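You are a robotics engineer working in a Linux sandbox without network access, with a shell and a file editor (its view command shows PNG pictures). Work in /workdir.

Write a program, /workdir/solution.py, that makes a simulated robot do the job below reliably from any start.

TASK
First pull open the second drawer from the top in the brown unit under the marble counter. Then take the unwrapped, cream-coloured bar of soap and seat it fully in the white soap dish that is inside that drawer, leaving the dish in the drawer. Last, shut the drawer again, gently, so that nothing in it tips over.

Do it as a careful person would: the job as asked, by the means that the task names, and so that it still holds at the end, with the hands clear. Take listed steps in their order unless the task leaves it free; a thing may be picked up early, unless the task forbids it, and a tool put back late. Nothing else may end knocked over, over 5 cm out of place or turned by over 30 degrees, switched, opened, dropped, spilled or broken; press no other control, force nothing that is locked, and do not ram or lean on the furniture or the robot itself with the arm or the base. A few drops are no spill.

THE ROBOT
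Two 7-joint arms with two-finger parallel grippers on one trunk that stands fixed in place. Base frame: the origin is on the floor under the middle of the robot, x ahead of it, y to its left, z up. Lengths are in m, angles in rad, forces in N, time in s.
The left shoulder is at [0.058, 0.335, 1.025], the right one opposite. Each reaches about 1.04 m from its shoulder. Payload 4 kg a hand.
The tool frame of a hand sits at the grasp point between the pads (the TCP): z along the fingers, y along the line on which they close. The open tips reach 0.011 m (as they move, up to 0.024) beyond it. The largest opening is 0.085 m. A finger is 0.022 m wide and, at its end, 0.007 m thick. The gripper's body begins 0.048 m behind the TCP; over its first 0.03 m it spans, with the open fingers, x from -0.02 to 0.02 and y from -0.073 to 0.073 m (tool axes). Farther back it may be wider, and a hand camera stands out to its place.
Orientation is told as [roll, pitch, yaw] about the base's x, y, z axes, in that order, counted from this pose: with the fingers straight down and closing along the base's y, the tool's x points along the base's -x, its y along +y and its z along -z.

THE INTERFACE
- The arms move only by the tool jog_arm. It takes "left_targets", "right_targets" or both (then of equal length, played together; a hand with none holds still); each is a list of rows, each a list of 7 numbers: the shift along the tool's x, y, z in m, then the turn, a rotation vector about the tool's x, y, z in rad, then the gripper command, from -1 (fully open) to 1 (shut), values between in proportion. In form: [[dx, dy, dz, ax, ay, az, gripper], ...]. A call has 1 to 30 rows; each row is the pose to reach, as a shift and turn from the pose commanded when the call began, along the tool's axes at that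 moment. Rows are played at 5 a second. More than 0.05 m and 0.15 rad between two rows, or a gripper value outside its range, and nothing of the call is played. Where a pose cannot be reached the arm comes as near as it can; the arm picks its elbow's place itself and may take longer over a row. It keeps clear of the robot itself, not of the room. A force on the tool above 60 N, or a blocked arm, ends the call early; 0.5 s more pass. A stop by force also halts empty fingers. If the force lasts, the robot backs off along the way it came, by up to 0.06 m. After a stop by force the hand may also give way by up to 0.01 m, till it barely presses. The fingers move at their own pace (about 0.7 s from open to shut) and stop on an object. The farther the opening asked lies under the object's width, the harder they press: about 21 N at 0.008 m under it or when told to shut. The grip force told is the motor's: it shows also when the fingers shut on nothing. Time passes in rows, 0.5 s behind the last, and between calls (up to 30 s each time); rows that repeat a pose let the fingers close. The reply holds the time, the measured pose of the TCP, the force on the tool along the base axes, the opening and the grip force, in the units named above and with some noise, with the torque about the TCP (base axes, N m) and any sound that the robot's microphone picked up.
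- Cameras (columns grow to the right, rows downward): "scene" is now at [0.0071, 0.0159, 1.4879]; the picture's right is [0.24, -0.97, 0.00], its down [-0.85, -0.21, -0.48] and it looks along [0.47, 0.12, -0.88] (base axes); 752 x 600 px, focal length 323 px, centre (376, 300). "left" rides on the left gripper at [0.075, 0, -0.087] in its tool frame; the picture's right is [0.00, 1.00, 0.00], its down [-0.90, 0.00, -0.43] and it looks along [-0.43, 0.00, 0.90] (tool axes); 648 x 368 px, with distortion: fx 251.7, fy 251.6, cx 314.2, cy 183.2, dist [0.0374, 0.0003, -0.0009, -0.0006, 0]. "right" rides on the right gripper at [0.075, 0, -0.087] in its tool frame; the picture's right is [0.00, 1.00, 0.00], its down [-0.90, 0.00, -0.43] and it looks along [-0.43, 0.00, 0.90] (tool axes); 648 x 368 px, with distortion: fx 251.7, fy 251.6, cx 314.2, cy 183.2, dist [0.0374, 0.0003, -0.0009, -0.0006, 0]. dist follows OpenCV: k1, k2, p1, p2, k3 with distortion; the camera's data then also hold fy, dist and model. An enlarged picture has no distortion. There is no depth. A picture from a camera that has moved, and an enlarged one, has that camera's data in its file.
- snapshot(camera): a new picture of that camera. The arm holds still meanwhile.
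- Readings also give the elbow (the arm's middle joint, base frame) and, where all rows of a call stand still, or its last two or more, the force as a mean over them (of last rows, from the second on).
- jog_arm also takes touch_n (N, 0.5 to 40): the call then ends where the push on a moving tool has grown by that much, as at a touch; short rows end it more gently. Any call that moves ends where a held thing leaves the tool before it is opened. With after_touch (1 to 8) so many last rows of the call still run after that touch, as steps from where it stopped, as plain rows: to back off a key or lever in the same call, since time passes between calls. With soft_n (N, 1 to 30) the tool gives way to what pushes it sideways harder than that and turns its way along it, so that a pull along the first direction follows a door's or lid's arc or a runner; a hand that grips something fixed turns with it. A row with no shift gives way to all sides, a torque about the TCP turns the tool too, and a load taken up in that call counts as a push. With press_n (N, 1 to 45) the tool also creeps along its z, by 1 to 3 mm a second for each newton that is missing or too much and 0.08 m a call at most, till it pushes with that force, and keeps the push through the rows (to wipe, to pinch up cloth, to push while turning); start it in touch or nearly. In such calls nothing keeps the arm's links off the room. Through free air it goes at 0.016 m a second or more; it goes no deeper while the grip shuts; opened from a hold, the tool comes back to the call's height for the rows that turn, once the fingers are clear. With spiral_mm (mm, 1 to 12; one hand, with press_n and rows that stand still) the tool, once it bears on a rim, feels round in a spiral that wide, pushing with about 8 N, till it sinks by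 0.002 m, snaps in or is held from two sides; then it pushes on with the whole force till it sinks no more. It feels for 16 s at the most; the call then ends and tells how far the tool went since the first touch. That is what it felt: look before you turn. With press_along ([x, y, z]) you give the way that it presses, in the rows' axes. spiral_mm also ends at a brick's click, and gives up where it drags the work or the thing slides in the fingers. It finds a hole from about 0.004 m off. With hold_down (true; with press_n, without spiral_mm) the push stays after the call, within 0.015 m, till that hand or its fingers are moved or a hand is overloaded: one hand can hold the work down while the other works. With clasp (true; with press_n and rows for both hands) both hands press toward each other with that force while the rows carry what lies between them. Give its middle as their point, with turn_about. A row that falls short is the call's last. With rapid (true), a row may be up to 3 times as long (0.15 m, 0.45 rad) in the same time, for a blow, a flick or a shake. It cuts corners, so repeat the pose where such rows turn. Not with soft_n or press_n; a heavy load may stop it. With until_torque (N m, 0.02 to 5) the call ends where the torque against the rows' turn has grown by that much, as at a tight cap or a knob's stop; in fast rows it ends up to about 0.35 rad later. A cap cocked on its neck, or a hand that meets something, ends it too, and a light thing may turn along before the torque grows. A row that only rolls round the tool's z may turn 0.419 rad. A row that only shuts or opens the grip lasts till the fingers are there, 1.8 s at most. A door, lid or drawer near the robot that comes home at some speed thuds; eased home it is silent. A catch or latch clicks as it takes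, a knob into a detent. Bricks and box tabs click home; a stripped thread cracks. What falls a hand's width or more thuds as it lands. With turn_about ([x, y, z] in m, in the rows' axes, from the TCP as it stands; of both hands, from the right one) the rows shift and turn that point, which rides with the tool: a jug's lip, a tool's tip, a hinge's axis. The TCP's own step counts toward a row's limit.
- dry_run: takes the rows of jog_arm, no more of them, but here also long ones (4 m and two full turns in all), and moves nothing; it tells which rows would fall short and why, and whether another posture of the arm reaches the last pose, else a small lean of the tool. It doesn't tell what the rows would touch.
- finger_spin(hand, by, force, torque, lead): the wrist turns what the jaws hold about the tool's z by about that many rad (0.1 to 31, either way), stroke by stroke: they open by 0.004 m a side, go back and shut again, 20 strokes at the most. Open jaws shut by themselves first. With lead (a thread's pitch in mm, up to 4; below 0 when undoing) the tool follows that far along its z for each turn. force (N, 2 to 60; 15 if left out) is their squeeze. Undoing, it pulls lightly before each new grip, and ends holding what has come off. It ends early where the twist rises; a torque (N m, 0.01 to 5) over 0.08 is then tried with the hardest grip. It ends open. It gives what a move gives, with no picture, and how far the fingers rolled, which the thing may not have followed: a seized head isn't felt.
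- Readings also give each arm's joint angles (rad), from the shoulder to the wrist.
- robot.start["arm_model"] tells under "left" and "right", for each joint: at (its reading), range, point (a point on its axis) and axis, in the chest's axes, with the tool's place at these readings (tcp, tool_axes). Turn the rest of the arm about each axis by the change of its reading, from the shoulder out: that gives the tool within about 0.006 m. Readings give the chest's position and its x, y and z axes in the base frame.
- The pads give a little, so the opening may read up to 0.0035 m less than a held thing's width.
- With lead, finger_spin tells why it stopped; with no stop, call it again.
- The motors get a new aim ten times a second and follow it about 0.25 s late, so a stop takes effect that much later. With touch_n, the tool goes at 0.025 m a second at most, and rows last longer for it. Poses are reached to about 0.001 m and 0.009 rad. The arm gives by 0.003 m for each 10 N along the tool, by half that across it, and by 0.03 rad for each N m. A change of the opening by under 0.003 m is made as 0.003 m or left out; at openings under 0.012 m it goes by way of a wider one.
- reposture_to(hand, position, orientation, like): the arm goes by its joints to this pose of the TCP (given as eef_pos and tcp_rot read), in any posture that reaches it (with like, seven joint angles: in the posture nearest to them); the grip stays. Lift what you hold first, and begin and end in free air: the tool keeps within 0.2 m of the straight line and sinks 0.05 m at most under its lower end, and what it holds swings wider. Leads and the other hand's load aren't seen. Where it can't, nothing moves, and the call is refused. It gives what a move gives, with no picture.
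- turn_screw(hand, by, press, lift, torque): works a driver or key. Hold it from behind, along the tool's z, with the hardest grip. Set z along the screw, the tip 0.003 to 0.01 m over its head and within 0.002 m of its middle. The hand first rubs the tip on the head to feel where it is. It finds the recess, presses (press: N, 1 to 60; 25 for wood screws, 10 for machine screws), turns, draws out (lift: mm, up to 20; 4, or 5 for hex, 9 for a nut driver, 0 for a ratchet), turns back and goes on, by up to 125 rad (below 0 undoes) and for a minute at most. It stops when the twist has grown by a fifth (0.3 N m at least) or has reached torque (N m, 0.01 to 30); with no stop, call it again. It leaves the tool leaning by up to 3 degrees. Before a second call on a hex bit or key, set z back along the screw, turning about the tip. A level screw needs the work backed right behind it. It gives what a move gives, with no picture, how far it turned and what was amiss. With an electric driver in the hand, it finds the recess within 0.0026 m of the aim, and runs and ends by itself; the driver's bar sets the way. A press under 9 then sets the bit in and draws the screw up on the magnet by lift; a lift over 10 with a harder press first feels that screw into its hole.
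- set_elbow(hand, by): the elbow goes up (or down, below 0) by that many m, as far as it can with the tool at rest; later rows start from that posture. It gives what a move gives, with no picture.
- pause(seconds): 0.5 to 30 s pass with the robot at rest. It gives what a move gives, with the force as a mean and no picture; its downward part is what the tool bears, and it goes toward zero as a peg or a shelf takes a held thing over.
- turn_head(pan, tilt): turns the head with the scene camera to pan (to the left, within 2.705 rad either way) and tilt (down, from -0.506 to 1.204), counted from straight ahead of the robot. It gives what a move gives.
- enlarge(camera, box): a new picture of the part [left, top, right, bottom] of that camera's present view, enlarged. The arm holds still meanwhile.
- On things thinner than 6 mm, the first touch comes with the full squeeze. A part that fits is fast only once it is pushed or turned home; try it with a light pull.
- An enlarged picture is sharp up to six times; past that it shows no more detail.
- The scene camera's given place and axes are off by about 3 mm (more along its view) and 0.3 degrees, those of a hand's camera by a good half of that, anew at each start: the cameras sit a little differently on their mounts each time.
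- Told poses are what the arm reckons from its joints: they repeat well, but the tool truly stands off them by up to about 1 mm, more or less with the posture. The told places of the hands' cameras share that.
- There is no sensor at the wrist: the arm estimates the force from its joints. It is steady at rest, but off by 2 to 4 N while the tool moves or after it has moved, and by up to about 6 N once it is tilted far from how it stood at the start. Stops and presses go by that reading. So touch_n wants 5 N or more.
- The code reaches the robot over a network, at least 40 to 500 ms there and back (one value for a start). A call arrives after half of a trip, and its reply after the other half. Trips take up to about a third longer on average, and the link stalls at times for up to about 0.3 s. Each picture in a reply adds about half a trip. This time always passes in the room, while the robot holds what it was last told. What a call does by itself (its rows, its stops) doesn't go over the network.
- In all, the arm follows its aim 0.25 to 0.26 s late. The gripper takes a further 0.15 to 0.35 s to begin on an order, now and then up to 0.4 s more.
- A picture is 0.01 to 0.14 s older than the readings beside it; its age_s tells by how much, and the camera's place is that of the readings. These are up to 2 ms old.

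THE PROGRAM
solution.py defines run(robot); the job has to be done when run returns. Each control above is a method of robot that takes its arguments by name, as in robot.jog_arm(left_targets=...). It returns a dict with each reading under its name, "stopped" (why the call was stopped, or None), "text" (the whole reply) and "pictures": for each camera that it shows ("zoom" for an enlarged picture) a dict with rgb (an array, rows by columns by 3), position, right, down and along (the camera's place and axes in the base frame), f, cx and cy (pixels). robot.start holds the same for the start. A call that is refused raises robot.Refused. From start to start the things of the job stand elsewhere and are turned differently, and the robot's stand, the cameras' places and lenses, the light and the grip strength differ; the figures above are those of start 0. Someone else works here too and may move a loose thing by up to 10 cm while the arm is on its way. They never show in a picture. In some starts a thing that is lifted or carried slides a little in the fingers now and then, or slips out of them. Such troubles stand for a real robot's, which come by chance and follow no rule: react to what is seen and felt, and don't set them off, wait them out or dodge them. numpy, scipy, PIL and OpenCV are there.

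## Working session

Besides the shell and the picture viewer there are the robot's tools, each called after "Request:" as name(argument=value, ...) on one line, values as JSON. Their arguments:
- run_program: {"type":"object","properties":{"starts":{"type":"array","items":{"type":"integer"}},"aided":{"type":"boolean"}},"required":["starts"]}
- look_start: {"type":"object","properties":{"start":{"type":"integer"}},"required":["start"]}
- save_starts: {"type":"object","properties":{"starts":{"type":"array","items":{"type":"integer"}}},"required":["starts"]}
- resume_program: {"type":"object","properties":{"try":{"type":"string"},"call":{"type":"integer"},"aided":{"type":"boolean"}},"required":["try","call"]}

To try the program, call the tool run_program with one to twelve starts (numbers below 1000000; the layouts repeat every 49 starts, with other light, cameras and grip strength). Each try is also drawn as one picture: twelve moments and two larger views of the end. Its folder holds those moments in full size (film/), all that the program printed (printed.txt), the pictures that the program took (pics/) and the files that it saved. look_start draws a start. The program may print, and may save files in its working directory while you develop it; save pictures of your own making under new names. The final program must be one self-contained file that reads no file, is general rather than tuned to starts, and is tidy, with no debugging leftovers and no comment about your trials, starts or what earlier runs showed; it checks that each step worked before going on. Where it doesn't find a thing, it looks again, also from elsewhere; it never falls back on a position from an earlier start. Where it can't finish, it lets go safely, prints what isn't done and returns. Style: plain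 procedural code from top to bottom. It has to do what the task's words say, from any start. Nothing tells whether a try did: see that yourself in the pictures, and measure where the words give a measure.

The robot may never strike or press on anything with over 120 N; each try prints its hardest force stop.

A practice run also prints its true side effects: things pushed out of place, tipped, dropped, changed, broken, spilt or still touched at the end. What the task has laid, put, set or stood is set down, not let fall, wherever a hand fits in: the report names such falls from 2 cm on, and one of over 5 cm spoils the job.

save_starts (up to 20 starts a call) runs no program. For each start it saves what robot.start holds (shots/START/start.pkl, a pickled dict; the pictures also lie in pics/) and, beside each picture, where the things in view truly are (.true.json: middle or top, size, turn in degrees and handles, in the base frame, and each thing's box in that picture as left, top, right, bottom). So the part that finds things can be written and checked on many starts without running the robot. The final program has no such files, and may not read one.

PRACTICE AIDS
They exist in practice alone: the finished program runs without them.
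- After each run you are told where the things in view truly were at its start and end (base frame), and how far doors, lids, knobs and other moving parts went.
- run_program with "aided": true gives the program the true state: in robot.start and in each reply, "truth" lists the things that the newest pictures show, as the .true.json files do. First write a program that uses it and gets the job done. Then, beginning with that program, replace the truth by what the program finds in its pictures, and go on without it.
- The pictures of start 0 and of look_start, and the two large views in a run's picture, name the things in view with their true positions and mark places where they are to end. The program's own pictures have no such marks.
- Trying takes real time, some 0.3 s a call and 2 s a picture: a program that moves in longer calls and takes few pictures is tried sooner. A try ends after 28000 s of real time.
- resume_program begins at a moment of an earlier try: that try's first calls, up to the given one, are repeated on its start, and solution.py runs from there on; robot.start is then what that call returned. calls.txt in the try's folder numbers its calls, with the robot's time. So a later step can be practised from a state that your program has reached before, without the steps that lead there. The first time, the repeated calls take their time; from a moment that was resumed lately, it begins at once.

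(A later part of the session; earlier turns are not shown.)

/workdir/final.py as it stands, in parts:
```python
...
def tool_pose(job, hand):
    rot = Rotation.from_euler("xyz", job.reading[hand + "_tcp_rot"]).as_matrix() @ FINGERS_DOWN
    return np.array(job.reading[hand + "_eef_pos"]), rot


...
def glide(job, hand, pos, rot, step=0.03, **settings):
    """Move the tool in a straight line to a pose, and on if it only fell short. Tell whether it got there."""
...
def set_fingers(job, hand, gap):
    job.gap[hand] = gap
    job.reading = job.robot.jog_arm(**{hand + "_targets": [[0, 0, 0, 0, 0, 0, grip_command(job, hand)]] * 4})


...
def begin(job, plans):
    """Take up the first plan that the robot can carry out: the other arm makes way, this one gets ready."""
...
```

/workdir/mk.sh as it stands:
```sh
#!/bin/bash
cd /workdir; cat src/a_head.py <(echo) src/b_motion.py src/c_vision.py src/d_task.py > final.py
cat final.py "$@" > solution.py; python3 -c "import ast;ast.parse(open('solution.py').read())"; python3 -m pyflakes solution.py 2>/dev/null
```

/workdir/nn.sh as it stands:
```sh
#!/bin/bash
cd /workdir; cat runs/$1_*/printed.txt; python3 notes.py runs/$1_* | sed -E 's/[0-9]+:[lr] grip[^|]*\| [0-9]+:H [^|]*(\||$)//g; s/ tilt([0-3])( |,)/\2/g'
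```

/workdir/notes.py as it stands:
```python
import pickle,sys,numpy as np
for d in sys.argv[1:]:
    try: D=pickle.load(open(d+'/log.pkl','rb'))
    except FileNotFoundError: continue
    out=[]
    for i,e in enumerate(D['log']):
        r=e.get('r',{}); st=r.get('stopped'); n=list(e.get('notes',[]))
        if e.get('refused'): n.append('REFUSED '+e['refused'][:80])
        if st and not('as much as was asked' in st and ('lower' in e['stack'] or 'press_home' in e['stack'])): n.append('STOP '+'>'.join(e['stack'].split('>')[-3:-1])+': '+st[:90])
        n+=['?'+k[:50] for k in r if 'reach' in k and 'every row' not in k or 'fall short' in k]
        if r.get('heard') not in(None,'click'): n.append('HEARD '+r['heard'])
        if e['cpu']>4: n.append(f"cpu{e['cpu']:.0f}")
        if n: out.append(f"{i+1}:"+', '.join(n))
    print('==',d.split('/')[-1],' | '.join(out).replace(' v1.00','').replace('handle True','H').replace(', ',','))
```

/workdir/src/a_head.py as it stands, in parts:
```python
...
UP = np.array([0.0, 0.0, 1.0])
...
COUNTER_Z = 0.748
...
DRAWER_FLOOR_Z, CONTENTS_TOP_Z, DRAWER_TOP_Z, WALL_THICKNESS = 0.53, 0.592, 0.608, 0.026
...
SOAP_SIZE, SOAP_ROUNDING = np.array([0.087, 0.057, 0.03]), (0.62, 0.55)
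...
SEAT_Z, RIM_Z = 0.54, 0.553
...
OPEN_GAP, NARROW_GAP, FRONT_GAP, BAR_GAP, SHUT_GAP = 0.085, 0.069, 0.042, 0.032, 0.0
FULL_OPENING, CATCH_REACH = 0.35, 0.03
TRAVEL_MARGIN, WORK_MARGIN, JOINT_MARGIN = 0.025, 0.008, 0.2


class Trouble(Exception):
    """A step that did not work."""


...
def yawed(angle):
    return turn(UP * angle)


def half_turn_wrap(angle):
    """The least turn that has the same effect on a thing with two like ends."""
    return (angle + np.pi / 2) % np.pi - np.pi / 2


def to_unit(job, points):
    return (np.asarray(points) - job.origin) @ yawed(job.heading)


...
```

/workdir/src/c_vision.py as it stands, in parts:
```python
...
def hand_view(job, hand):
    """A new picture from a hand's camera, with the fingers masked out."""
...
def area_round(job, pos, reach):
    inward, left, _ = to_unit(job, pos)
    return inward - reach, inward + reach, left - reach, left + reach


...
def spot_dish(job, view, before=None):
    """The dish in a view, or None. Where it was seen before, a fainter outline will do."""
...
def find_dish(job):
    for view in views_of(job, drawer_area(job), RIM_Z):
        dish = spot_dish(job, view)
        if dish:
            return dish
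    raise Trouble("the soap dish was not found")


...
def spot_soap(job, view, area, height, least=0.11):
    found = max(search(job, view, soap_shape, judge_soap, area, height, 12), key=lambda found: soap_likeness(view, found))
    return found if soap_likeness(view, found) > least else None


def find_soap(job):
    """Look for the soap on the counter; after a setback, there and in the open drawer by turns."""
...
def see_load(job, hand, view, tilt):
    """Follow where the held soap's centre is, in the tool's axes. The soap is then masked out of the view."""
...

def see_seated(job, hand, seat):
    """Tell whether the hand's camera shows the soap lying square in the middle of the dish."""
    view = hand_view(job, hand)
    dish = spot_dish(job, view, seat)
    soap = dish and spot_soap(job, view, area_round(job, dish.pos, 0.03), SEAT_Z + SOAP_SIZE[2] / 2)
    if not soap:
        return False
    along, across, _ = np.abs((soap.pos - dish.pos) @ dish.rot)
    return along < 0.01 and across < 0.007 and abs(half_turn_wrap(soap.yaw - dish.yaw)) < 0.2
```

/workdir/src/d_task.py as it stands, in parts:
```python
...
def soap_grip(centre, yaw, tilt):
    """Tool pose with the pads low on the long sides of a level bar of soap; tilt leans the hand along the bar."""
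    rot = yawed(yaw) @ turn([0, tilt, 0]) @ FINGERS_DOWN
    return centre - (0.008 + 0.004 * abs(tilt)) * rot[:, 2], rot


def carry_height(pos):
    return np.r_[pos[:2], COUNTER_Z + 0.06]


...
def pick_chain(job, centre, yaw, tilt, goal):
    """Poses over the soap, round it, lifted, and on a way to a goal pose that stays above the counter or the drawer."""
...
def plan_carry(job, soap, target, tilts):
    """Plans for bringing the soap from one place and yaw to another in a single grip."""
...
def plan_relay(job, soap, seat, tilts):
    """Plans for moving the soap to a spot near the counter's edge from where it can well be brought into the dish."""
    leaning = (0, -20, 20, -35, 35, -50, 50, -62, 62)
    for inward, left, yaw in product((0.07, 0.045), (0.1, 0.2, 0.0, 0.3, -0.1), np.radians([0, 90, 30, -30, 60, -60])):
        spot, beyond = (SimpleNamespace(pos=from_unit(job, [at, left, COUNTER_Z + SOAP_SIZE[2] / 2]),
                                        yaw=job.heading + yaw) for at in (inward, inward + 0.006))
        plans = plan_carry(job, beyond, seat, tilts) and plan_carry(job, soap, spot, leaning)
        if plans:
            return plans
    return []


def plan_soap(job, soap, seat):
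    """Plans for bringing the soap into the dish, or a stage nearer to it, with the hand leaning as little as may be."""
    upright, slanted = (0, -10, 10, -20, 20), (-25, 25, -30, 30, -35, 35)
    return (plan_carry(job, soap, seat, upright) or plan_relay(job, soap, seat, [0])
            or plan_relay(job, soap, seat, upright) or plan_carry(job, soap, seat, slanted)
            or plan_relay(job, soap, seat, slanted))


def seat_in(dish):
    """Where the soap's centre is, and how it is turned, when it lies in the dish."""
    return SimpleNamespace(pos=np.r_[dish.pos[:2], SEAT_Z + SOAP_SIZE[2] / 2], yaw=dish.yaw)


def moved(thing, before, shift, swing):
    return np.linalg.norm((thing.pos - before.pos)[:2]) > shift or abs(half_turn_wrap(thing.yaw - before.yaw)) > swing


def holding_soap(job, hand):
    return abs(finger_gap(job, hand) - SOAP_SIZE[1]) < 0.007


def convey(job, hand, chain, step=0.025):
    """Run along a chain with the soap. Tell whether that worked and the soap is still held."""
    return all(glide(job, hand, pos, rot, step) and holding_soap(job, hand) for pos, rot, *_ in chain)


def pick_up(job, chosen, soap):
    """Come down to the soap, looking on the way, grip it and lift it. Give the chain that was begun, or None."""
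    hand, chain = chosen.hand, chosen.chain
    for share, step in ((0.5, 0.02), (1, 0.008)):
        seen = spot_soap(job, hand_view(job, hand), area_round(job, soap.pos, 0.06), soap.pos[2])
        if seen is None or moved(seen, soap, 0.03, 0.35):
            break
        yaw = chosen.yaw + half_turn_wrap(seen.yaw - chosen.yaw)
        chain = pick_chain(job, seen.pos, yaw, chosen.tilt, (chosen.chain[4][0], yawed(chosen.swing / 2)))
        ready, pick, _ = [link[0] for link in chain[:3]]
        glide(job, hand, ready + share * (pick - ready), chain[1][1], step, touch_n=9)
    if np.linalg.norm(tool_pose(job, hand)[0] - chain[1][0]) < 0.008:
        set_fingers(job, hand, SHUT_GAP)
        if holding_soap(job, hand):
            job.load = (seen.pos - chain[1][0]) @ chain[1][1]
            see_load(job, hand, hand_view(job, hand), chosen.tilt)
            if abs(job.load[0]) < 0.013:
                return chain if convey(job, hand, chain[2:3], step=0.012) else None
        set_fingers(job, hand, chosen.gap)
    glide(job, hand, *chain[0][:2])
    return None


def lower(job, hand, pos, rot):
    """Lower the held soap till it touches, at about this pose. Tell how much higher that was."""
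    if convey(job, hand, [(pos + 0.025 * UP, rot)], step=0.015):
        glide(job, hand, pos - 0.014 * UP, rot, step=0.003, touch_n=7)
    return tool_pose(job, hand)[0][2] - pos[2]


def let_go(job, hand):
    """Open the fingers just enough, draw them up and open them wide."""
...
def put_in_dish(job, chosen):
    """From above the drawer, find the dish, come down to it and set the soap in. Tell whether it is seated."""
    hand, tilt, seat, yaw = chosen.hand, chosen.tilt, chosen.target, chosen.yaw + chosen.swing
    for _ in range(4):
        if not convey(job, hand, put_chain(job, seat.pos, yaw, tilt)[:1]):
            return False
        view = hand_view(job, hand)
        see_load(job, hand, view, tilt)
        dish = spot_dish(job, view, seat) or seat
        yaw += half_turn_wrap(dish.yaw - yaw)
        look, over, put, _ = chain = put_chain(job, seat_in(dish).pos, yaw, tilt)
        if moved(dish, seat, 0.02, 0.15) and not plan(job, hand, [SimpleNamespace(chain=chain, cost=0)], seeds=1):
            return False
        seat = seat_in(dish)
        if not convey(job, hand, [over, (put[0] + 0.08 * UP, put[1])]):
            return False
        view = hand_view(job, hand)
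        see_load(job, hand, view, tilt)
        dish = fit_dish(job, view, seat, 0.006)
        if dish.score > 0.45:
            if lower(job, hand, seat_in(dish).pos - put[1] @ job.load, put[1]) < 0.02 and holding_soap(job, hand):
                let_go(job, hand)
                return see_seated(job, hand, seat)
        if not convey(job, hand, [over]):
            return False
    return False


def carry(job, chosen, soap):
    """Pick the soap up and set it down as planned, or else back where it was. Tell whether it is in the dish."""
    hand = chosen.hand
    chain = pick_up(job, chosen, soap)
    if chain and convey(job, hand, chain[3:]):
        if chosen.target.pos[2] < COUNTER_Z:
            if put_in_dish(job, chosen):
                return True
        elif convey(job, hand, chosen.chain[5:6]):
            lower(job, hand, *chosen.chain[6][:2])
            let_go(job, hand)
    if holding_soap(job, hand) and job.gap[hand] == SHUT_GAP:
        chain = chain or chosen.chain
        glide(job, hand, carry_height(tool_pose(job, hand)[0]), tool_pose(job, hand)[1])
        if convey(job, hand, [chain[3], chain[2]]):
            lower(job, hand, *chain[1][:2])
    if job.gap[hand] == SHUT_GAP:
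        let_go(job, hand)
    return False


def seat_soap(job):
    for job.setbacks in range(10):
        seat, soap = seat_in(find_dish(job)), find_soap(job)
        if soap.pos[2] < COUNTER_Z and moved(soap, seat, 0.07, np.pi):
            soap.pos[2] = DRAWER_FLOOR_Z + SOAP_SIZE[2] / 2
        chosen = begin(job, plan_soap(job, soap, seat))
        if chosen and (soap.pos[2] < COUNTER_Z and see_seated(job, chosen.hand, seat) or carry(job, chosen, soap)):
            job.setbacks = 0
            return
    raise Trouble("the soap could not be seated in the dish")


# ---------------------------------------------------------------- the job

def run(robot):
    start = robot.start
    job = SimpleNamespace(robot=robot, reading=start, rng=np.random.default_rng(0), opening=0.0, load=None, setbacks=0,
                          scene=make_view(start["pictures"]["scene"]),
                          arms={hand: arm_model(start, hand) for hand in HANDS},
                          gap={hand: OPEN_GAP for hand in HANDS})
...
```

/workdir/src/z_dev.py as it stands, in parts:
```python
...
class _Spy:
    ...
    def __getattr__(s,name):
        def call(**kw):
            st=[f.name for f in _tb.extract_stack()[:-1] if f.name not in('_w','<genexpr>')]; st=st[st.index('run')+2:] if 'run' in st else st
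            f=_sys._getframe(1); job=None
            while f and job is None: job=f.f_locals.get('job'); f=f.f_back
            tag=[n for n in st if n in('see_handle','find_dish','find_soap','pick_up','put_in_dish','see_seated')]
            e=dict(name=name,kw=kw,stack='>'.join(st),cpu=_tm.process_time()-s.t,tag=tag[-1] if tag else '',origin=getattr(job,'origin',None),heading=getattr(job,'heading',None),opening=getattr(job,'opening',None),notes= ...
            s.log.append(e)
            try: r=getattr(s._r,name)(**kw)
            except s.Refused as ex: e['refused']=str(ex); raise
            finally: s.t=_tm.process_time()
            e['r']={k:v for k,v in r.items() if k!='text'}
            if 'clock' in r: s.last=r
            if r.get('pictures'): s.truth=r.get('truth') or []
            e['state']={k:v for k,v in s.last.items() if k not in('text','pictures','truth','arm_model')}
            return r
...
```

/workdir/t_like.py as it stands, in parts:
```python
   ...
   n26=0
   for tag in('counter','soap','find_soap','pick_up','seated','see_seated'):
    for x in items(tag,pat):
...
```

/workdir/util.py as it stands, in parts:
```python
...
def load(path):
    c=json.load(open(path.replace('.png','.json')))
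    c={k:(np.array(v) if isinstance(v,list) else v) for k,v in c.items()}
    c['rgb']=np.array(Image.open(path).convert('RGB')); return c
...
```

View /workdir/pics/t_show.jpg

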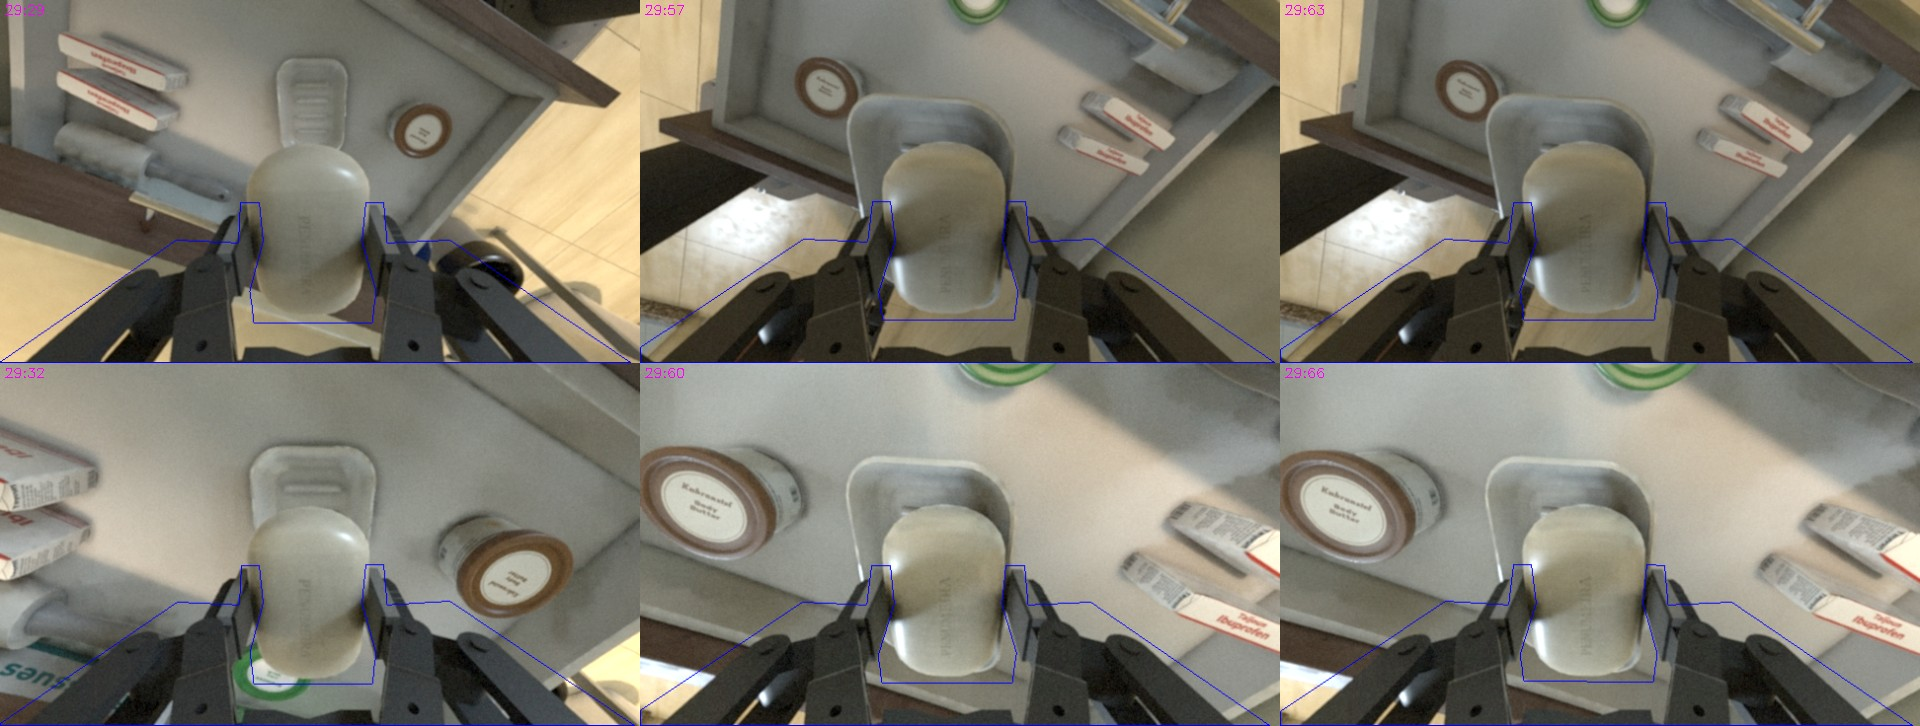

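```bash
cd /workdir; python3 - <<'E'
p='src/d_task.py'; s=open(p).read()
old=s[s.index("def pick_up("):s.index("def lower(")]
new='''def take_hold(job, chosen, soap, higher=0.0):
    """Come down to the soap, looking on the way, and grip it. Give the chain for lifting it from there, or None."""
    hand, chain = chosen.hand, chosen.chain
    goal = chosen.chain[4][0], yawed(chosen.swing / 2)
    for share, step in ((0.5, 0.02), (1, 0.008)):
        seen = spot_soap(job, hand_view(job, hand), area_round(job, soap.pos, 0.06), soap.pos[2])
        if seen is None or moved(seen, soap, 0.03, 0.4):
            break
        chain = pick_chain(job, seen.pos + higher * UP, like_yaw(seen.yaw, chosen.yaw), chosen.tilt, goal)
        (ready, _, _), (pick, rot, _) = chain[:2]
        glide(job, hand, ready + share * (pick - ready), rot, step, touch_n=9)
    if np.linalg.norm(tool_pose(job, hand)[0] - chain[1][0]) < 0.008:
        set_fingers(job, hand, SHUT_GAP)
        if holding_soap(job, hand):
            job.load = (seen.pos - pick) @ rot
            see_load(job, hand, hand_view(job, hand), chosen.tilt)
            if abs(job.load[0]) < 0.013:
                return chain
        set_fingers(job, hand, chosen.gap)
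    glide(job, hand, *chain[0][:2])
    return None


'''
s=s.replace(old,new)
s=s.replace("        yaw += half_turn_wrap(dish.yaw - yaw)\n","        yaw = like_yaw(dish.yaw, yaw)\n")
old=s[s.index("def carry(job"):s.index("# ---------------------------------------------------------------- the job")]
new='''def carry(job, chosen, soap):
    """Pick the soap up and set it down as planned, or else back where it was. Tell whether it is in the dish."""
    hand = chosen.hand
    chain = take_hold(job, chosen, soap)
    if chain and convey(job, hand, chain[2:3], step=0.012) and convey(job, hand, chain[3:]):
        if chosen.target.pos[2] < COUNTER_Z:
            if put_in_dish(job, chosen):
                return True
        elif convey(job, hand, chosen.chain[5:6]):
            lower(job, hand, *chosen.chain[6][:2])
            let_go(job, hand)
    if holding_soap(job, hand) and job.gap[hand] == SHUT_GAP:
        glide(job, hand, carry_height(tool_pose(job, hand)[0]), tool_pose(job, hand)[1])
        if convey(job, hand, [chain[3], chain[2]]):
            lower(job, hand, *chain[1][:2])
    if job.gap[hand] == SHUT_GAP:
        let_go(job, hand)
    return False


def straighten(job, chosen, soap):
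    """Take a soap that lies askew in the dish, above the rim, and set it in the middle. Tell whether it is seated."""
    hand, seat = chosen.hand, chosen.target
    if see_seated(job, hand, seat):
        return True
    if take_hold(job, chosen, soap, higher=0.01) is None:
        return False
    pos, rot = tool_pose(job, hand)
    if convey(job, hand, [(pos + 0.02 * UP, rot)], step=0.005):
        rot = soap_grip(seat.pos, like_yaw(seat.yaw, chosen.yaw + chosen.swing), chosen.tilt)[1]
        lower(job, hand, seat.pos - rot @ job.load, rot)
    let_go(job, hand)
    return see_seated(job, hand, seat)


def seat_soap(job):
    for job.setbacks in range(10):
        seat, soap = seat_in(find_dish(job)), find_soap(job)
        in_dish = soap.pos[2] < COUNTER_Z and not moved(soap, seat, 0.062, np.pi)
        if soap.pos[2] < COUNTER_Z and not in_dish:
            soap.pos[2] = DRAWER_FLOOR_Z + SOAP_SIZE[2] / 2
        chosen = begin(job, plan_carry(job, soap, seat, UPRIGHT + SLANTED) if in_dish else plan_soap(job, soap, seat))
        if chosen and (straighten if in_dish else carry)(job, chosen, soap):
            job.setbacks = 0
            return
    raise Trouble("the soap could not be seated in the dish")


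'''
s=s.replace(old,new)
old=s[s.index("    upright, slanted = "):s.index("def seat_in(")]
s=s.replace(old,'''    return (plan_carry(job, soap, seat, UPRIGHT) or plan_relay(job, soap, seat, [0])
            or plan_relay(job, soap, seat, UPRIGHT) or plan_carry(job, soap, seat, SLANTED)
            or plan_relay(job, soap, seat, SLANTED))


''')
s=s.replace("    leaning = (0, -20, 20, -35, 35, -50, 50, -62, 62)\n","").replace("spot, leaning)","spot, ANY_LEAN)")
old=s[s.index("def seat_in("):s.index("def moved(")]
s=s.replace(old,"")
open(p,'w').write(s)

p='src/a_head.py'; s=open(p).read()
s=s.replace('''TRAVEL_MARGIN, WORK_MARGIN, JOINT_MARGIN = 0.025, 0.008, 0.2
''','''TRAVEL_MARGIN, WORK_MARGIN, JOINT_MARGIN = 0.025, 0.008, 0.2

# By how many degrees the hand may lean along the soap: best, at most in the drawer, and on the counter.
UPRIGHT, SLANTED = (0, -10, 10, -20, 20), (-25, 25, -30, 30, -35, 35)
ANY_LEAN = (0, -20, 20, -35, 35, -50, 50, -62, 62)
''')
s=s.replace('''def to_unit(job''','''def like_yaw(yaw, near):
    """Of the two yaws that a thing with two like ends has, the one nearer to another."""
    return near + half_turn_wrap(yaw - near)


def to_unit(job''')
open(p,'w').write(s)

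p='src/c_vision.py'; s=open(p).read()
old=s[s.index("def see_seated("):]
s=s.replace(old,'''def seat_in(dish):
    """Where the soap's centre is, and how it is turned, when it lies in the dish."""
    return SimpleNamespace(pos=np.r_[dish.pos[:2], SEAT_Z + SOAP_SIZE[2] / 2], yaw=dish.yaw)


def see_seated(job, hand, seat):
    """Correct the seat's place with the hand's camera. Tell whether the soap lies square on it."""
    view = hand_view(job, hand)
    dish = spot_dish(job, view, seat)
    if dish is None:
        return False
    seat.pos, seat.yaw = seat_in(dish).pos, dish.yaw
    soap = spot_soap(job, view, area_round(job, seat.pos, 0.03), seat.pos[2])
    if soap is None:
        return False
    along, across, _ = np.abs((soap.pos - seat.pos) @ dish.rot) - 0.005 * (job.setbacks > 3)
    return along < 0.01 and across < 0.007 and abs(half_turn_wrap(soap.yaw - seat.yaw)) < 0.2


''')
open(p,'w').write(s)
E
sed -i "s/'pick_up'/'take_hold'/" src/z_dev.py; sed -i "s/'soap','find_soap','pick_up'/'soap','find_soap','pick_up','take_hold'/" t_like.py
python3 mkfault.py 24=drop:0:0.01 25=drop:0.02:0.07 28=lowdrop:0:0.035 29=lowdrop:0:0 30=drop:0:0.09 35=lowdrop:-0.03:0.02 34=dish:0.03:0.08:0.4; ./mk.sh src/z_dev.py /tmp/x.py; awk 'length>120{print FILENAME": "FNR": "length}' final.py; wc -l final.py
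```

```text
final.py: 657: 121
final.py: 704: 127
final.py: 742: 122
final.py: 1101: 122
1107 final.py
```

Request:
run_program(starts=[27,33,24,25,28,29,30,34,35], aided=true)

```text
start 27: the program ran to its end; ended at 456 s after 255 calls; force stops 0; side effects: none; picture: runs/020_start27/film.png
truly, at the start (base frame, m): second vanity drawer middle [0.941, 0.329, 0.538], slid to 0.0 (shut 0.0, open 0.575); bar of soap middle [0.781, 0.191, 0.763], turned -45.0 degrees
truly, at the end (base frame, m): second vanity drawer middle [0.699, 0.087, 0.538], slid to 0.3414 (shut 0.0, open 0.575); bar of soap middle [0.689, 0.233, 0.763], turned 45.0 degrees; soap dish top [0.691, -0.109, 0.54], turned 41.0 degrees; lid middle [0.682, 0.155, 0.578], turned -45.0 degrees; clay mask jar middle [0.682, 0.155, 0.555], turned -45.0 degrees; top vanity drawer middle [0.941, 0.329, 0.653], slid to 0.0 (shut 0.0, open 0.575); lid middle [0.484, 0.112, 0.578], turned -45.0 degrees; body butter jar middle [0.484, 0.112, 0.555], turned -45.0 degrees; lint roller middle [0.852, 0.056, 0.556], turned -43.0 degrees; medicine box middle [0.827, -0.04, 0.561], turned -48.0 degrees
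truly, parts that move: second vanity drawer slides from 0 (shut) to 575 (open) mm: 0 at the start, 0 to 341.4 on the way, 341.4 at the end; top vanity drawer slides from 0 (shut) to 575 (open) mm: 0 at the start, 0 to 0 on the way, 0 at the end; third vanity drawer slides from 0 (shut) to 575 (open) mm: 0 at the start, 0 to 0 on the way, 0 at the end; bottom vanity drawer slides from 0 (shut) to 575 (open) mm: 0 at the start, 0 to 0 on the way, 0 at the end; socket switch turns from -7 (shut) to 7 (open) degrees: -7 at the start, -7 to -7 on the way, -7 at the end
Stopped: the soap could not be seated in the dish. Not done: seat the soap in the dish, shut the drawer.

start 33: the program ran to its end; ended at 148 s after 79 calls; force stops 0; side effects: none; picture: runs/020_start33/film.png
truly, at the start (base frame, m): second vanity drawer middle [0.976, 0.223, 0.538], slid to 0.0 (shut 0.0, open 0.575); bar of soap middle [0.72, 0.286, 0.763], turned 20.0 degrees
truly, at the end (base frame, m): second vanity drawer middle [0.976, 0.223, 0.538], slid to 0.0 (shut 0.0, open 0.575); bar of soap middle [0.902, 0.082, 0.555], turned 94.0 degrees; soap dish middle [0.901, 0.081, 0.542], turned -87.0 degrees; lid middle [0.761, 0.248, 0.578], turned -45.0 degrees; body butter jar middle [0.761, 0.248, 0.555], turned -45.0 degrees; medicine box middle [1.072, 0.064, 0.561], turned -40.0 degrees; top vanity drawer middle [0.976, 0.223, 0.653], slid to 0.0 (shut 0.0, open 0.575); medicine box middle [1.104, 0.096, 0.561], turned -48.0 degrees; lid middle [0.959, 0.29, 0.578], turned -45.0 degrees; third vanity drawer middle [0.976, 0.223, 0.423], slid to 0.0 (shut 0.0, open 0.575); clay mask jar middle [0.959, 0.29, 0.555], turned -45.0 degrees; blue cloth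 middle [1.162, 0.195, 0.749], its own corners [[1.16, -0.011, 0.749], [1.361, 0.186, 0.749], [1.166, 0.391, 0.749], [0.965, 0.194, 0.749]], 100% lying open; lid middle [1.188, 0.573, 0.949], turned -35.0 degrees
truly, parts that move: second vanity drawer slides from 0 (shut) to 575 (open) mm: 0 at the start, 0 to 342.8 on the way, 0 at the end; top vanity drawer slides from 0 (shut) to 575 (open) mm: 0 at the start, 0 to 0 on the way, 0 at the end; third vanity drawer slides from 0 (shut) to 575 (open) mm: 0 at the start, 0 to 0 on the way, 0 at the end; bottom vanity drawer slides from 0 (shut) to 575 (open) mm: 0 at the start, 0 to 0 on the way, 0 at the end

start 24: the program ran to its end; ended at 231 s after 129 calls; force stops 0; side effects: soap bar was dropped, not set down; picture: runs/020_start24/film.png
truly, at the start (base frame, m): second vanity drawer middle [0.998, -0.233, 0.538], slid to 0.0 (shut 0.0, open 0.575); bar of soap middle [0.817, -0.176, 0.763], turned 179.0 degrees
truly, at the end (base frame, m): second vanity drawer middle [0.998, -0.233, 0.538], slid to 0.0 (shut 0.0, open 0.575); bar of soap middle [0.913, -0.223, 0.555], turned -154.0 degrees; soap dish top [0.912, -0.221, 0.54], turned 24.0 degrees; lid middle [0.863, -0.063, 0.578], turned -90.0 degrees; soap dish middle [0.912, -0.221, 0.542], turned 24.0 degrees; body butter jar middle [0.863, -0.063, 0.555], turned -90.0 degrees; top vanity drawer middle [0.998, -0.233, 0.653], slid to 0.0 (shut 0.0, open 0.575); medicine box middle [0.953, -0.413, 0.561], turned -85.0 degrees; lid middle [1.033, -0.173, 0.578], turned -90.0 degrees; medicine box middle [0.998, -0.413, 0.561], turned -93.0 degrees; clay mask jar middle [1.033, -0.173, 0.555], turned -90.0 degrees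; third vanity drawer middle [0.998, -0.233, 0.423], slid to 0.0 (shut 0.0, open 0.575)
truly, parts that move: second vanity drawer slides from 0 (shut) to 575 (open) mm: 0 at the start, 0 to 348.6 on the way, 0 at the end; top vanity drawer slides from 0 (shut) to 575 (open) mm: 0 at the start, 0 to 0 on the way, 0 at the end; third vanity drawer slides from 0 (shut) to 575 (open) mm: 0 at the start, 0 to 0 on the way, 0 at the end; bottom vanity drawer slides from 0 (shut) to 575 (open) mm: 0 at the start, 0 to 0 on the way, 0 at the end

start 25: the program ran to its end; ended at 409 s after 211 calls; force stops 0; side effects: none; picture: runs/020_start25/film.png
truly, at the start (base frame, m): second vanity drawer middle [0.947, -0.483, 0.538], slid to 0.0 (shut 0.0, open 0.575); bar of soap middle [0.788, -0.291, 0.763], turned 141.0 degrees
truly, at the end (base frame, m): second vanity drawer middle [0.947, -0.483, 0.538], slid to 0.0 (shut 0.0, open 0.575); bar of soap middle [0.804, -0.429, 0.555], turned -114.0 degrees; soap dish middle [0.796, -0.438, 0.542], turned 67.0 degrees; lid middle [0.813, -0.313, 0.578], turned -90.0 degrees; body butter jar middle [0.813, -0.313, 0.555], turned -90.0 degrees; top vanity drawer middle [0.947, -0.483, 0.653], slid to 0.0 (shut 0.0, open 0.575); medicine box middle [0.903, -0.663, 0.561], turned -85.0 degrees; lid middle [0.983, -0.423, 0.578], turned -90.0 degrees; clay mask jar middle [0.983, -0.423, 0.555], turned -90.0 degrees; third vanity drawer middle [0.947, -0.483, 0.423], slid to 0.0 (shut 0.0, open 0.575); medicine box middle [0.948, -0.663, 0.561], turned -93.0 degrees
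truly, parts that move: second vanity drawer slides from 0 (shut) to 575 (open) mm: 0 at the start, 0 to 344.3 on the way, 0 at the end; top vanity drawer slides from 0 (shut) to 575 (open) mm: 0 at the start, 0 to 0 on the way, 0 at the end; third vanity drawer slides from 0 (shut) to 575 (open) mm: 0 at the start, 0 to 0 on the way, 0 at the end; bottom vanity drawer slides from 0 (shut) to 575 (open) mm: 0 at the start, 0 to 0 on the way, 0 at the end

start 28: the program ran to its end; ended at 263 s after 114 calls; force stops 0; side effects: none; picture: runs/020_start28/film.png
truly, at the start (base frame, m): second vanity drawer middle [0.799, 0.4, 0.538], slid to 0.0 (shut 0.0, open 0.575); bar of soap middle [0.546, 0.479, 0.763], turned 111.0 degrees
truly, at the end (base frame, m): second vanity drawer middle [0.799, 0.4, 0.538], slid to 0.0 (shut 0.0, open 0.575); bar of soap middle [0.781, 0.191, 0.555], turned 46.0 degrees; soap dish middle [0.776, 0.189, 0.542], turned -135.0 degrees; lid middle [0.584, 0.424, 0.578], turned -45.0 degrees; body butter jar middle [0.584, 0.424, 0.555], turned -45.0 degrees; top vanity drawer middle [0.799, 0.4, 0.653], slid to 0.0 (shut 0.0, open 0.575); medicine box middle [0.895, 0.241, 0.561], turned -40.0 degrees; lid middle [0.782, 0.467, 0.578], turned -45.0 degrees; medicine box middle [0.927, 0.273, 0.561], turned -48.0 degrees; third vanity drawer middle [0.799, 0.4, 0.423], slid to 0.0 (shut 0.0, open 0.575); clay mask jar middle [0.782, 0.467, 0.555], turned -45.0 degrees
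truly, parts that move: second vanity drawer slides from 0 (shut) to 575 (open) mm: 0 at the start, 0 to 346.6 on the way, 0 at the end; top vanity drawer slides from 0 (shut) to 575 (open) mm: 0 at the start, 0 to 0 on the way, 0 at the end; third vanity drawer slides from 0 (shut) to 575 (open) mm: 0 at the start, 0 to 0 on the way, 0 at the end; bottom vanity drawer slides from 0 (shut) to 575 (open) mm: 0 at the start, 0 to 0 on the way, 0 at the end; socket switch turns from -7 (shut) to 7 (open) degrees: -7 at the start, -7 to -7 on the way, -7 at the end

start 29: the program ran to its end; ended at 133 s after 76 calls; force stops 0; side effects: none; picture: runs/020_start29/film.png
truly, at the start (base frame, m): second vanity drawer middle [0.976, 0.294, 0.538], slid to 0.0 (shut 0.0, open 0.575); bar of soap middle [0.735, 0.181, 0.763], turned 88.0 degrees
truly, at the end (base frame, m): second vanity drawer middle [0.976, 0.294, 0.538], slid to 0.0 (shut 0.0, open 0.575); bar of soap middle [0.887, 0.252, 0.555], turned 71.0 degrees; soap dish middle [0.886, 0.253, 0.542], turned 72.0 degrees; lid middle [0.761, 0.319, 0.578], turned -45.0 degrees; body butter jar middle [0.761, 0.319, 0.555], turned -45.0 degrees; top vanity drawer middle [0.976, 0.294, 0.653], slid to 0.0 (shut 0.0, open 0.575); medicine box middle [1.072, 0.135, 0.561], turned -40.0 degrees; lid middle [0.959, 0.361, 0.578], turned -45.0 degrees; medicine box middle [1.104, 0.167, 0.561], turned -48.0 degrees; clay mask jar middle [0.959, 0.361, 0.555], turned -45.0 degrees; third vanity drawer middle [0.976, 0.294, 0.423], slid to 0.0 (shut 0.0, open 0.575)
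truly, parts that move: second vanity drawer slides from 0 (shut) to 575 (open) mm: 0 at the start, 0 to 345.6 on the way, 0 at the end; top vanity drawer slides from 0 (shut) to 575 (open) mm: 0 at the start, 0 to 0 on the way, 0 at the end; third vanity drawer slides from 0 (shut) to 575 (open) mm: 0 at the start, 0 to 0 on the way, 0 at the end; bottom vanity drawer slides from 0 (shut) to 575 (open) mm: 0 at the start, 0 to 0 on the way, 0 at the end

start 30: the program ran to its end; ended at 348 s after 196 calls; force stops 0; side effects: none; picture: runs/020_start30/film.png
truly, at the start (base frame, m): second vanity drawer middle [0.799, 0.329, 0.538], slid to 0.0 (shut 0.0, open 0.575); bar of soap middle [0.542, 0.336, 0.763], turned 21.0 degrees
truly, at the end (base frame, m): second vanity drawer middle [0.558, 0.088, 0.538], slid to 0.3411 (shut 0.0, open 0.575); bar of soap middle [0.554, -0.106, 0.562], turned 51.0 degrees; soap dish top [0.534, -0.087, 0.54], turned -130.0 degrees; soap dish middle [0.534, -0.087, 0.542], turned -130.0 degrees; medicine box middle [0.654, -0.071, 0.561], turned -40.0 degrees; medicine box middle [0.686, -0.039, 0.561], turned -48.0 degrees; lint roller middle [0.711, 0.056, 0.556], turned -43.0 degrees; blue cloth middle [0.985, 0.301, 0.749], its own corners [[0.983, 0.095, 0.749], [1.184, 0.292, 0.749], [0.989, 0.497, 0.749], [0.788, 0.3, 0.749]], 100% lying open; lid middle [0.541, 0.155, 0.578], turned -45.0 degrees; clay mask jar middle [0.541, 0.155, 0.555], turned -45.0 degrees; top vanity drawer middle [0.799, 0.329, 0.653], slid to 0.0 (shut 0.0, open 0.575); lid middle [0.343, 0.113, 0.578], turned -45.0 degrees; socket switch middle [1.099, 0.202, 1.147], turned to -7.0 degrees (shut -7.0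, open 7.0); body butter jar middle [0.343, 0.113, 0.555], turned -45.0 degrees; tissue box middle [0.799, 0.152, 0.566], turned -48.0 degrees; plastic cup middle [1.124, 0.428, 0.798], turned -45.0 degrees
truly, parts that move: second vanity drawer slides from 0 (shut) to 575 (open) mm: 0 at the start, 0 to 341.1 on the way, 341.1 at the end; top vanity drawer slides from 0 (shut) to 575 (open) mm: 0 at the start, 0 to 0 on the way, 0 at the end; third vanity drawer slides from 0 (shut) to 575 (open) mm: 0 at the start, 0 to 0 on the way, 0 at the end; bottom vanity drawer slides from 0 (shut) to 575 (open) mm: 0 at the start, 0 to 0 on the way, 0 at the end; socket switch turns from -7 (shut) to 7 (open) degrees: -7 at the start, -7 to -7 on the way, -7 at the end; spray bottle trigger turns from 0 (shut) to 20 (open) degrees: -0 at the start, -0 to -0 on the way, -0 at the end
Stopped: the soap could not be seated in the dish. Not done: seat the soap in the dish, shut the drawer.

start 34: the program ran to its end; ended at 119 s after 55 calls; force stops 0; side effects: none; picture: runs/020_start34/film.png
truly, at the start (base frame, m): second vanity drawer middle [0.941, 0.258, 0.538], slid to 0.0 (shut 0.0, open 0.575); bar of soap middle [0.633, 0.259, 0.763], turned 96.0 degrees
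truly, at the end (base frame, m): second vanity drawer middle [0.941, 0.258, 0.538], slid to 0.0 (shut 0.0, open 0.575); bar of soap middle [0.864, 0.21, 0.555], turned 36.0 degrees; lid middle [0.725, 0.283, 0.578], turned -45.0 degrees; soap dish middle [0.863, 0.209, 0.542], turned -144.0 degrees; body butter jar middle [0.725, 0.283, 0.555], turned -45.0 degrees; top vanity drawer middle [0.941, 0.258, 0.653], slid to 0.0 (shut 0.0, open 0.575); medicine box middle [1.037, 0.099, 0.561], turned -40.0 degrees; lid middle [0.923, 0.326, 0.578], turned -45.0 degrees; clay mask jar middle [0.923, 0.326, 0.555], turned -45.0 degrees; third vanity drawer middle [0.941, 0.258, 0.423], slid to 0.0 (shut 0.0, open 0.575); medicine box middle [1.068, 0.131, 0.561], turned -48.0 degrees
truly, parts that move: second vanity drawer slides from 0 (shut) to 575 (open) mm: 0 at the start, 0 to 343.5 on the way, 0 at the end; top vanity drawer slides from 0 (shut) to 575 (open) mm: 0 at the start, 0 to 0 on the way, 0 at the end; third vanity drawer slides from 0 (shut) to 575 (open) mm: 0 at the start, 0 to 0 on the way, 0 at the end; bottom vanity drawer slides from 0 (shut) to 575 (open) mm: 0 at the start, 0 to 0 on the way, 0 at the end

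start 35: the program ran to its end; ended at 155 s after 77 calls; force stops 0; side effects: none; picture: runs/020_start35/film.png
truly, at the start (base frame, m): second vanity drawer middle [0.87, 0.399, 0.538], slid to 0.0 (shut 0.0, open 0.575); bar of soap middle [0.503, 0.476, 0.763], turned -125.0 degrees
truly, at the end (base frame, m): second vanity drawer middle [0.87, 0.399, 0.538], slid to 0.0 (shut 0.0, open 0.575); bar of soap middle [0.748, 0.384, 0.555], turned -134.0 degrees; lid middle [0.655, 0.424, 0.578], turned -45.0 degrees; body butter jar middle [0.655, 0.424, 0.555], turned -45.0 degrees; soap dish middle [0.751, 0.39, 0.542], turned -134.0 degrees; top vanity drawer middle [0.87, 0.399, 0.653], slid to 0.0 (shut 0.0, open 0.575); medicine box middle [0.966, 0.24, 0.561], turned -40.0 degrees; lid middle [0.853, 0.467, 0.578], turned -45.0 degrees; clay mask jar middle [0.853, 0.467, 0.555], turned -45.0 degrees; third vanity drawer middle [0.87, 0.399, 0.423], slid to 0.0 (shut 0.0, open 0.575); medicine box middle [0.998, 0.272, 0.561], turned -48.0 degrees
truly, parts that move: second vanity drawer slides from 0 (shut) to 575 (open) mm: 0 at the start, 0 to 341.8 on the way, 0 at the end; top vanity drawer slides from 0 (shut) to 575 (open) mm: 0 at the start, 0 to 0 on the way, 0 at the end; third vanity drawer slides from 0 (shut) to 575 (open) mm: 0 at the start, 0 to 0 on the way, 0 at the end; bottom vanity drawer slides from 0 (shut) to 575 (open) mm: 0 at the start, 0 to 0 on the way, 0 at the end
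```

```bash
cd /workdir; for s in 27 30 24 25; do python3 notes.py runs/020_start$s | sed -E 's/[0-9]+:[lr] grip[^|]*\| [0-9]+:H [^|]*(\||$)//g; s/ tilt([0-3])( |,)/\2/g' | cut -c1-1900; echo; done
```

```text
== 020_start27  17:dish s0.68 e[-2,2] 0d | 18:soap s0.84 e[0,2] 2d L0.36 | 22:l tilt-20 relay | 23:soap s0.85 e[0,1] -0d L0.54 | 25:soap none (in view) | 27:dish s0.67 e[-2,2] -0d | 28:soap s0.85 v0.80 e[0,-1] 15d L0.34 | 30:l tilt-20 relay | 31:soap s0.82 e[-1,2] -1d L0.50 | 33:soap none (in view) | 35:dish s0.66 e[-2,2] -0d | 36:soap s0.85 v0.80 e[0,-1] 15d L0.35 | 37:cpu4 | 38:l tilt-20 relay | 39:soap s0.79 e[0,1] -0d L0.47 | 41:soap none (in view) | 43:dish s0.67 e[-2,2] 0d | 44:soap s0.85 v0.80 e[0,-2] 16d L0.35 | 46:l tilt-20 relay | 47:soap s0.82 e[0,2] -0d L0.51 | 49:soap none (in view) | 51:dish s0.67 e[-2,2] 0d | 52:soap s0.85 v0.80 e[0,0] 11d L0.31 | 54:l tilt-20 relay | 55:soap s0.82 e[0,2] -1d L0.49 | 57:soap none (in view) | 59:dish s0.67 e[-2,2] 0d | 60:soap s0.85 v0.80 e[-1,-2] 18d L0.35 | 62:l tilt-35 relay | 63:soap s0.73 e[1,4] 3d L0.29 | 65:soap s0.64 e[2,2] -1d L0.20 | 68:load [2,0,9] true [-3,0,13] | 73:lower -0.3 | 77:dish s0.67 e[-2,2] 0d | 78:soap s0.87 e[2,-1] -3d L0.56 | 83:r tilt25 | 84:soap s0.77 e[0,-1] -1d L0.28 | 86:soap s0.72 e[1,1] 1d L0.23 | 89:load [-1,0,9] true [0,0,11] | 93:load [0,0,10] true [0,0,11],dish s0.55 v0.69 e[-3,0] -0d | 96:load [0,0,10] true [0,-1,11],hover s0.35 v0.28 e[-8,6] 2d | 99:load [1,0,10] true [0,0,12],dish s0.58 v0.69 e[-3,0] -0d | 102:load [0,0,10] true [0,-1,12],hover s0.35 v0.26 e[-8,1] 2d | 105:load [1,0,10] true [0,-1,12],dish s0.56 v0.68 e[-2,0] -0d | 108:load [0,0,10] true [0,-1,11],hover s0.38 v0.27 e[-8,4] 2d | 111:load [0,0,10] true [1,0,11],dish s0.57 v0.70 e[-2,-1] -1d | 114:load [-1,0,9] true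 [-1,-1,11],hover s0.35 v0.26 e[-7,1] -0d | 120:lower 0.7 | 124:dish s0.77 v0.43 e[-1,2] -0d | 125:soap s0.85 e[-4,2] -1d L0.46 | 127:r tilt25 | 128:soap s0.77 e[0,0] -2d L0.29 | 130:soap s0.73 e[-1,0] -1d L0.24 | 133:load [0,0,10] true [0,0,11] | 137:load [1,0,10] true [1,1,11],dish s0.52 v0.70 e[-3,0] 1d 

== 020_start30   31:dish none (in view) | 34:dish s0.67 e[3,-6] -0d | 35:soap none (in view) | 38:soap s0.90 e[-2,2] 3d L0.46 | 43:l | 44:soap s0.86 e[-1,1] 0d L0.36 | 46:soap s0.81 e[-1,1] -0d L0.25 | 49:load [0,0,8] true [0,1,9] | 53:load [1,0,8] true [0,0,9],FAULT drop:0:0.09 | 55:HEARD thud | 56:dish s0.72 v0.67 e[1,-1] 0d | 61:dish s0.69 e[1,-6] -0d | 62:soap none (in view) | 63:soap s0.88 e[-2,-2] 0d L0.34 | 66:l | 67:soap s0.84 e[-1,-3] -2d L0.36 | 69:soap s0.81 e[0,-2] -3d L0.27 | 72:load [1,0,8] true [1,1,8] | 76:load [0,0,8] true [0,0,8],dish s0.70 v0.69 e[2,-2] 1d | 79:load [0,0,8] true [1,0,9],hover s0.79 v0.43 e[2,0] 1d | 81:lower -0.4 | 85:dish s0.53 e[1,-2] -1d,soap s0.75 e[3,-1] -2d L0.21,seated False | 86:dish s0.58 v0.88 e[2,-7] -1d | 87:soap none (in view) | 88:soap s0.84 v0.81 e[3,-10] 1d L0.14 | 91:l | 92:dish s0.57 e[0,-1] 0d,soap s0.72 e[3,0] -3d L0.19,seated False | 93:soap s0.72 e[4,-1] -3d L0.20 | 95:soap none (in view) | 97:dish s0.60 v0.94 e[1,-7] 0d | 98:soap none (in view) | 99:soap s0.83 v0.89 e[4,-10] 1d L0.17 | 100:cpu4 | 105:r | 106:dish s0.64 v0.99 e[1,5] -2d,soap s0.83 e[-2,4] 2d L0.29,seated False | 107:soap s0.84 e[0,2] 1d L0.28 | 109:soap s0.79 e[0,3] 3d L0.23 | 114:dish s0.57 v0.88 e[2,-6] -1d | 115:soap none (in view) | 116:soap none (in view) | 118:soap none (in view) | 120:soap s0.84 e[5,-11] -0d L0.18 | 122:r | 123:dish s0.64 v0.96 e[1,4] -2d,soap s0.82 e[-3,3] -0d L0.30,seated False | 124:soap s0.81 e[-3,3] -0d L0.29 | 126:soap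 s0.73 e[0,3] 2d L0.17 | 131:dish s0.59 v0.90 e[2,-7] -2d | 132:soap none (in view) | 133:soap none (in view) | 134:soap none (in view) | 136:soap s0.86 e[3,-12] -1d L0.19 | 138:r | 139:dish s0.59 e[-3,-2] -0d,soap s0.69 e[-2,-4] -2d L0.14,seated False | 140:soap s0.71 e[-2,-4] -1d L0.15 | 142:soap none (in view) | 144:dish s0.56 v0.99 e[2,-7] -1d | 145:soap none (in view) | 146:soap s0.85 v0.89 e[3,-

== 020_start24    39:dish none (in view) | 41:dish s0.62 v0.92 e[1,1] -1d | 42:soap none (in view) | 44:soap s0.85 e[-1,2] -2d L0.45 | 50:r tilt-20 | 51:soap s0.80 e[-2,0] 1d L0.48 | 53:soap none (in view) | 55:dish s0.64 e[1,1] 1d | 56:soap none (in view) | 57:soap none (in view) | 59:soap s0.87 e[-1,1] -2d L0.56 | 61:r tilt-10 | 62:soap s0.78 e[-1,-1] 1d L0.26 | 64:soap s0.74 e[-1,0] 1d L0.18 | 67:load [-1,0,9] true [-2,-1,9] | 71:load [0,0,9] true [-1,-1,10],FAULT drop:0:0.01 | 73:HEARD thud | 74:dish s0.65 e[-1,-1] -1d | 79:dish s0.56 e[1,1] 0d | 80:soap none (in view) | 81:soap s0.84 e[-2,3] 0d L0.23 | 84:r | 85:dish s0.58 e[-1,-1] 1d,soap s0.84 e[-3,2] -1d L0.27,seated False | 86:soap s0.84 e[-3,2] -1d L0.26 | 88:soap s0.83 e[-2,1] -2d L0.23 | 91:load [1,0,18] true [-1,-1,19] | 94:lower 1.0 | 98:dish s0.64 e[-1,-1] 1d,soap s0.84 e[-2,1] -1d L0.36,seated True |  

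== 020_start25   27:dish s0.71 e[3,0] 0d | 28:soap s0.87 e[-3,-4] 1d L0.53 | 32:r tilt-10 | 33:soap s0.70 e[1,0] -0d L0.28 | 35:soap s0.66 e[2,0] -1d L0.22 | 38:load [0,0,9] true [-1,-1,10] | 42:load [1,0,9] true [-1,0,10],FAULT drop:0.02:0.07 | 44:HEARD thud | 45:dish s0.63 e[-1,2] 0d | 50:dish s0.69 e[4,-2] 2d | 51:soap none (in view) | 52:soap none (in view) | 54:soap none (in view) | 56:soap none (in view) | 58:soap none (in view) | 59:soap none (in view),NO BEGIN of 0,NO BEGIN of 0 | 61:r look | 62:soap s0.85 e[2,-1] -6d L0.22 | 65:r | 66:soap s0.73 e[9,-3] -1d L0.12 | 68:soap none (in view) | 70:dish s0.67 e[3,-1] 0d | 71:soap none (in view) | 72:soap none (in view) | 74:soap none (in view) | 76:soap none (in view) | 77:soap none (in view) | 78:soap none (in view),NO BEGIN of 0,NO BEGIN of 0 | 81:r look | 82:soap s0.84 e[2,-1] -5d L0.20 | 85:r | 86:soap none (in view) | 88:dish s0.67 e[3,-2] 0d | 89:soap none (in view) | 90:soap none (in view) | 92:soap none (in view) | 94:soap none (in view) | 95:soap none (in view) | 96:soap none (in view),NO BEGIN of 0,NO BEGIN of 0 | 99:r look | 100:soap s0.88 e[5,0] 4d L0.27 | 103:r tilt-10 | 104:soap s0.72 e[7,-1] 1d L0.14 | 106:soap s0.59 e[24,-2] 4d L0.14 | 109:load [17,0,6] true [21,0,-6] tilt159 | 112:dish s0.66 e[4,-1] 1d | 113:soap none (in view) | 114:soap none (in view) | 116:soap none (in view) | 118:soap none (in view) | 119:soap none (in view) | 120:soap none (in view),NO BEGIN of 0,NO BEGIN of 0 | 123:r look | 124:soap s0.87 e[3,-1] -4d L0.25 | 127:r | 128:soap s0.75 e[2,2] -0d L0.14 | 130:soap none (in view) | 132:dish s0.64 e[4,-1] 0d | 133:soap none (in view) | 134:soap none (in view) | 135:soap none (in view) | 137:soap none (in view) | 138:soap none (in view) | 139:soap none (in view),NO BEGIN of 0,NO BEGIN of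 0 | 142:r look | 143:soap s0.88 e[4,1] 4d L0.26 | 146:r | 147:soap s0.73 e[2,2] -3d L0.12 | 149:s
```

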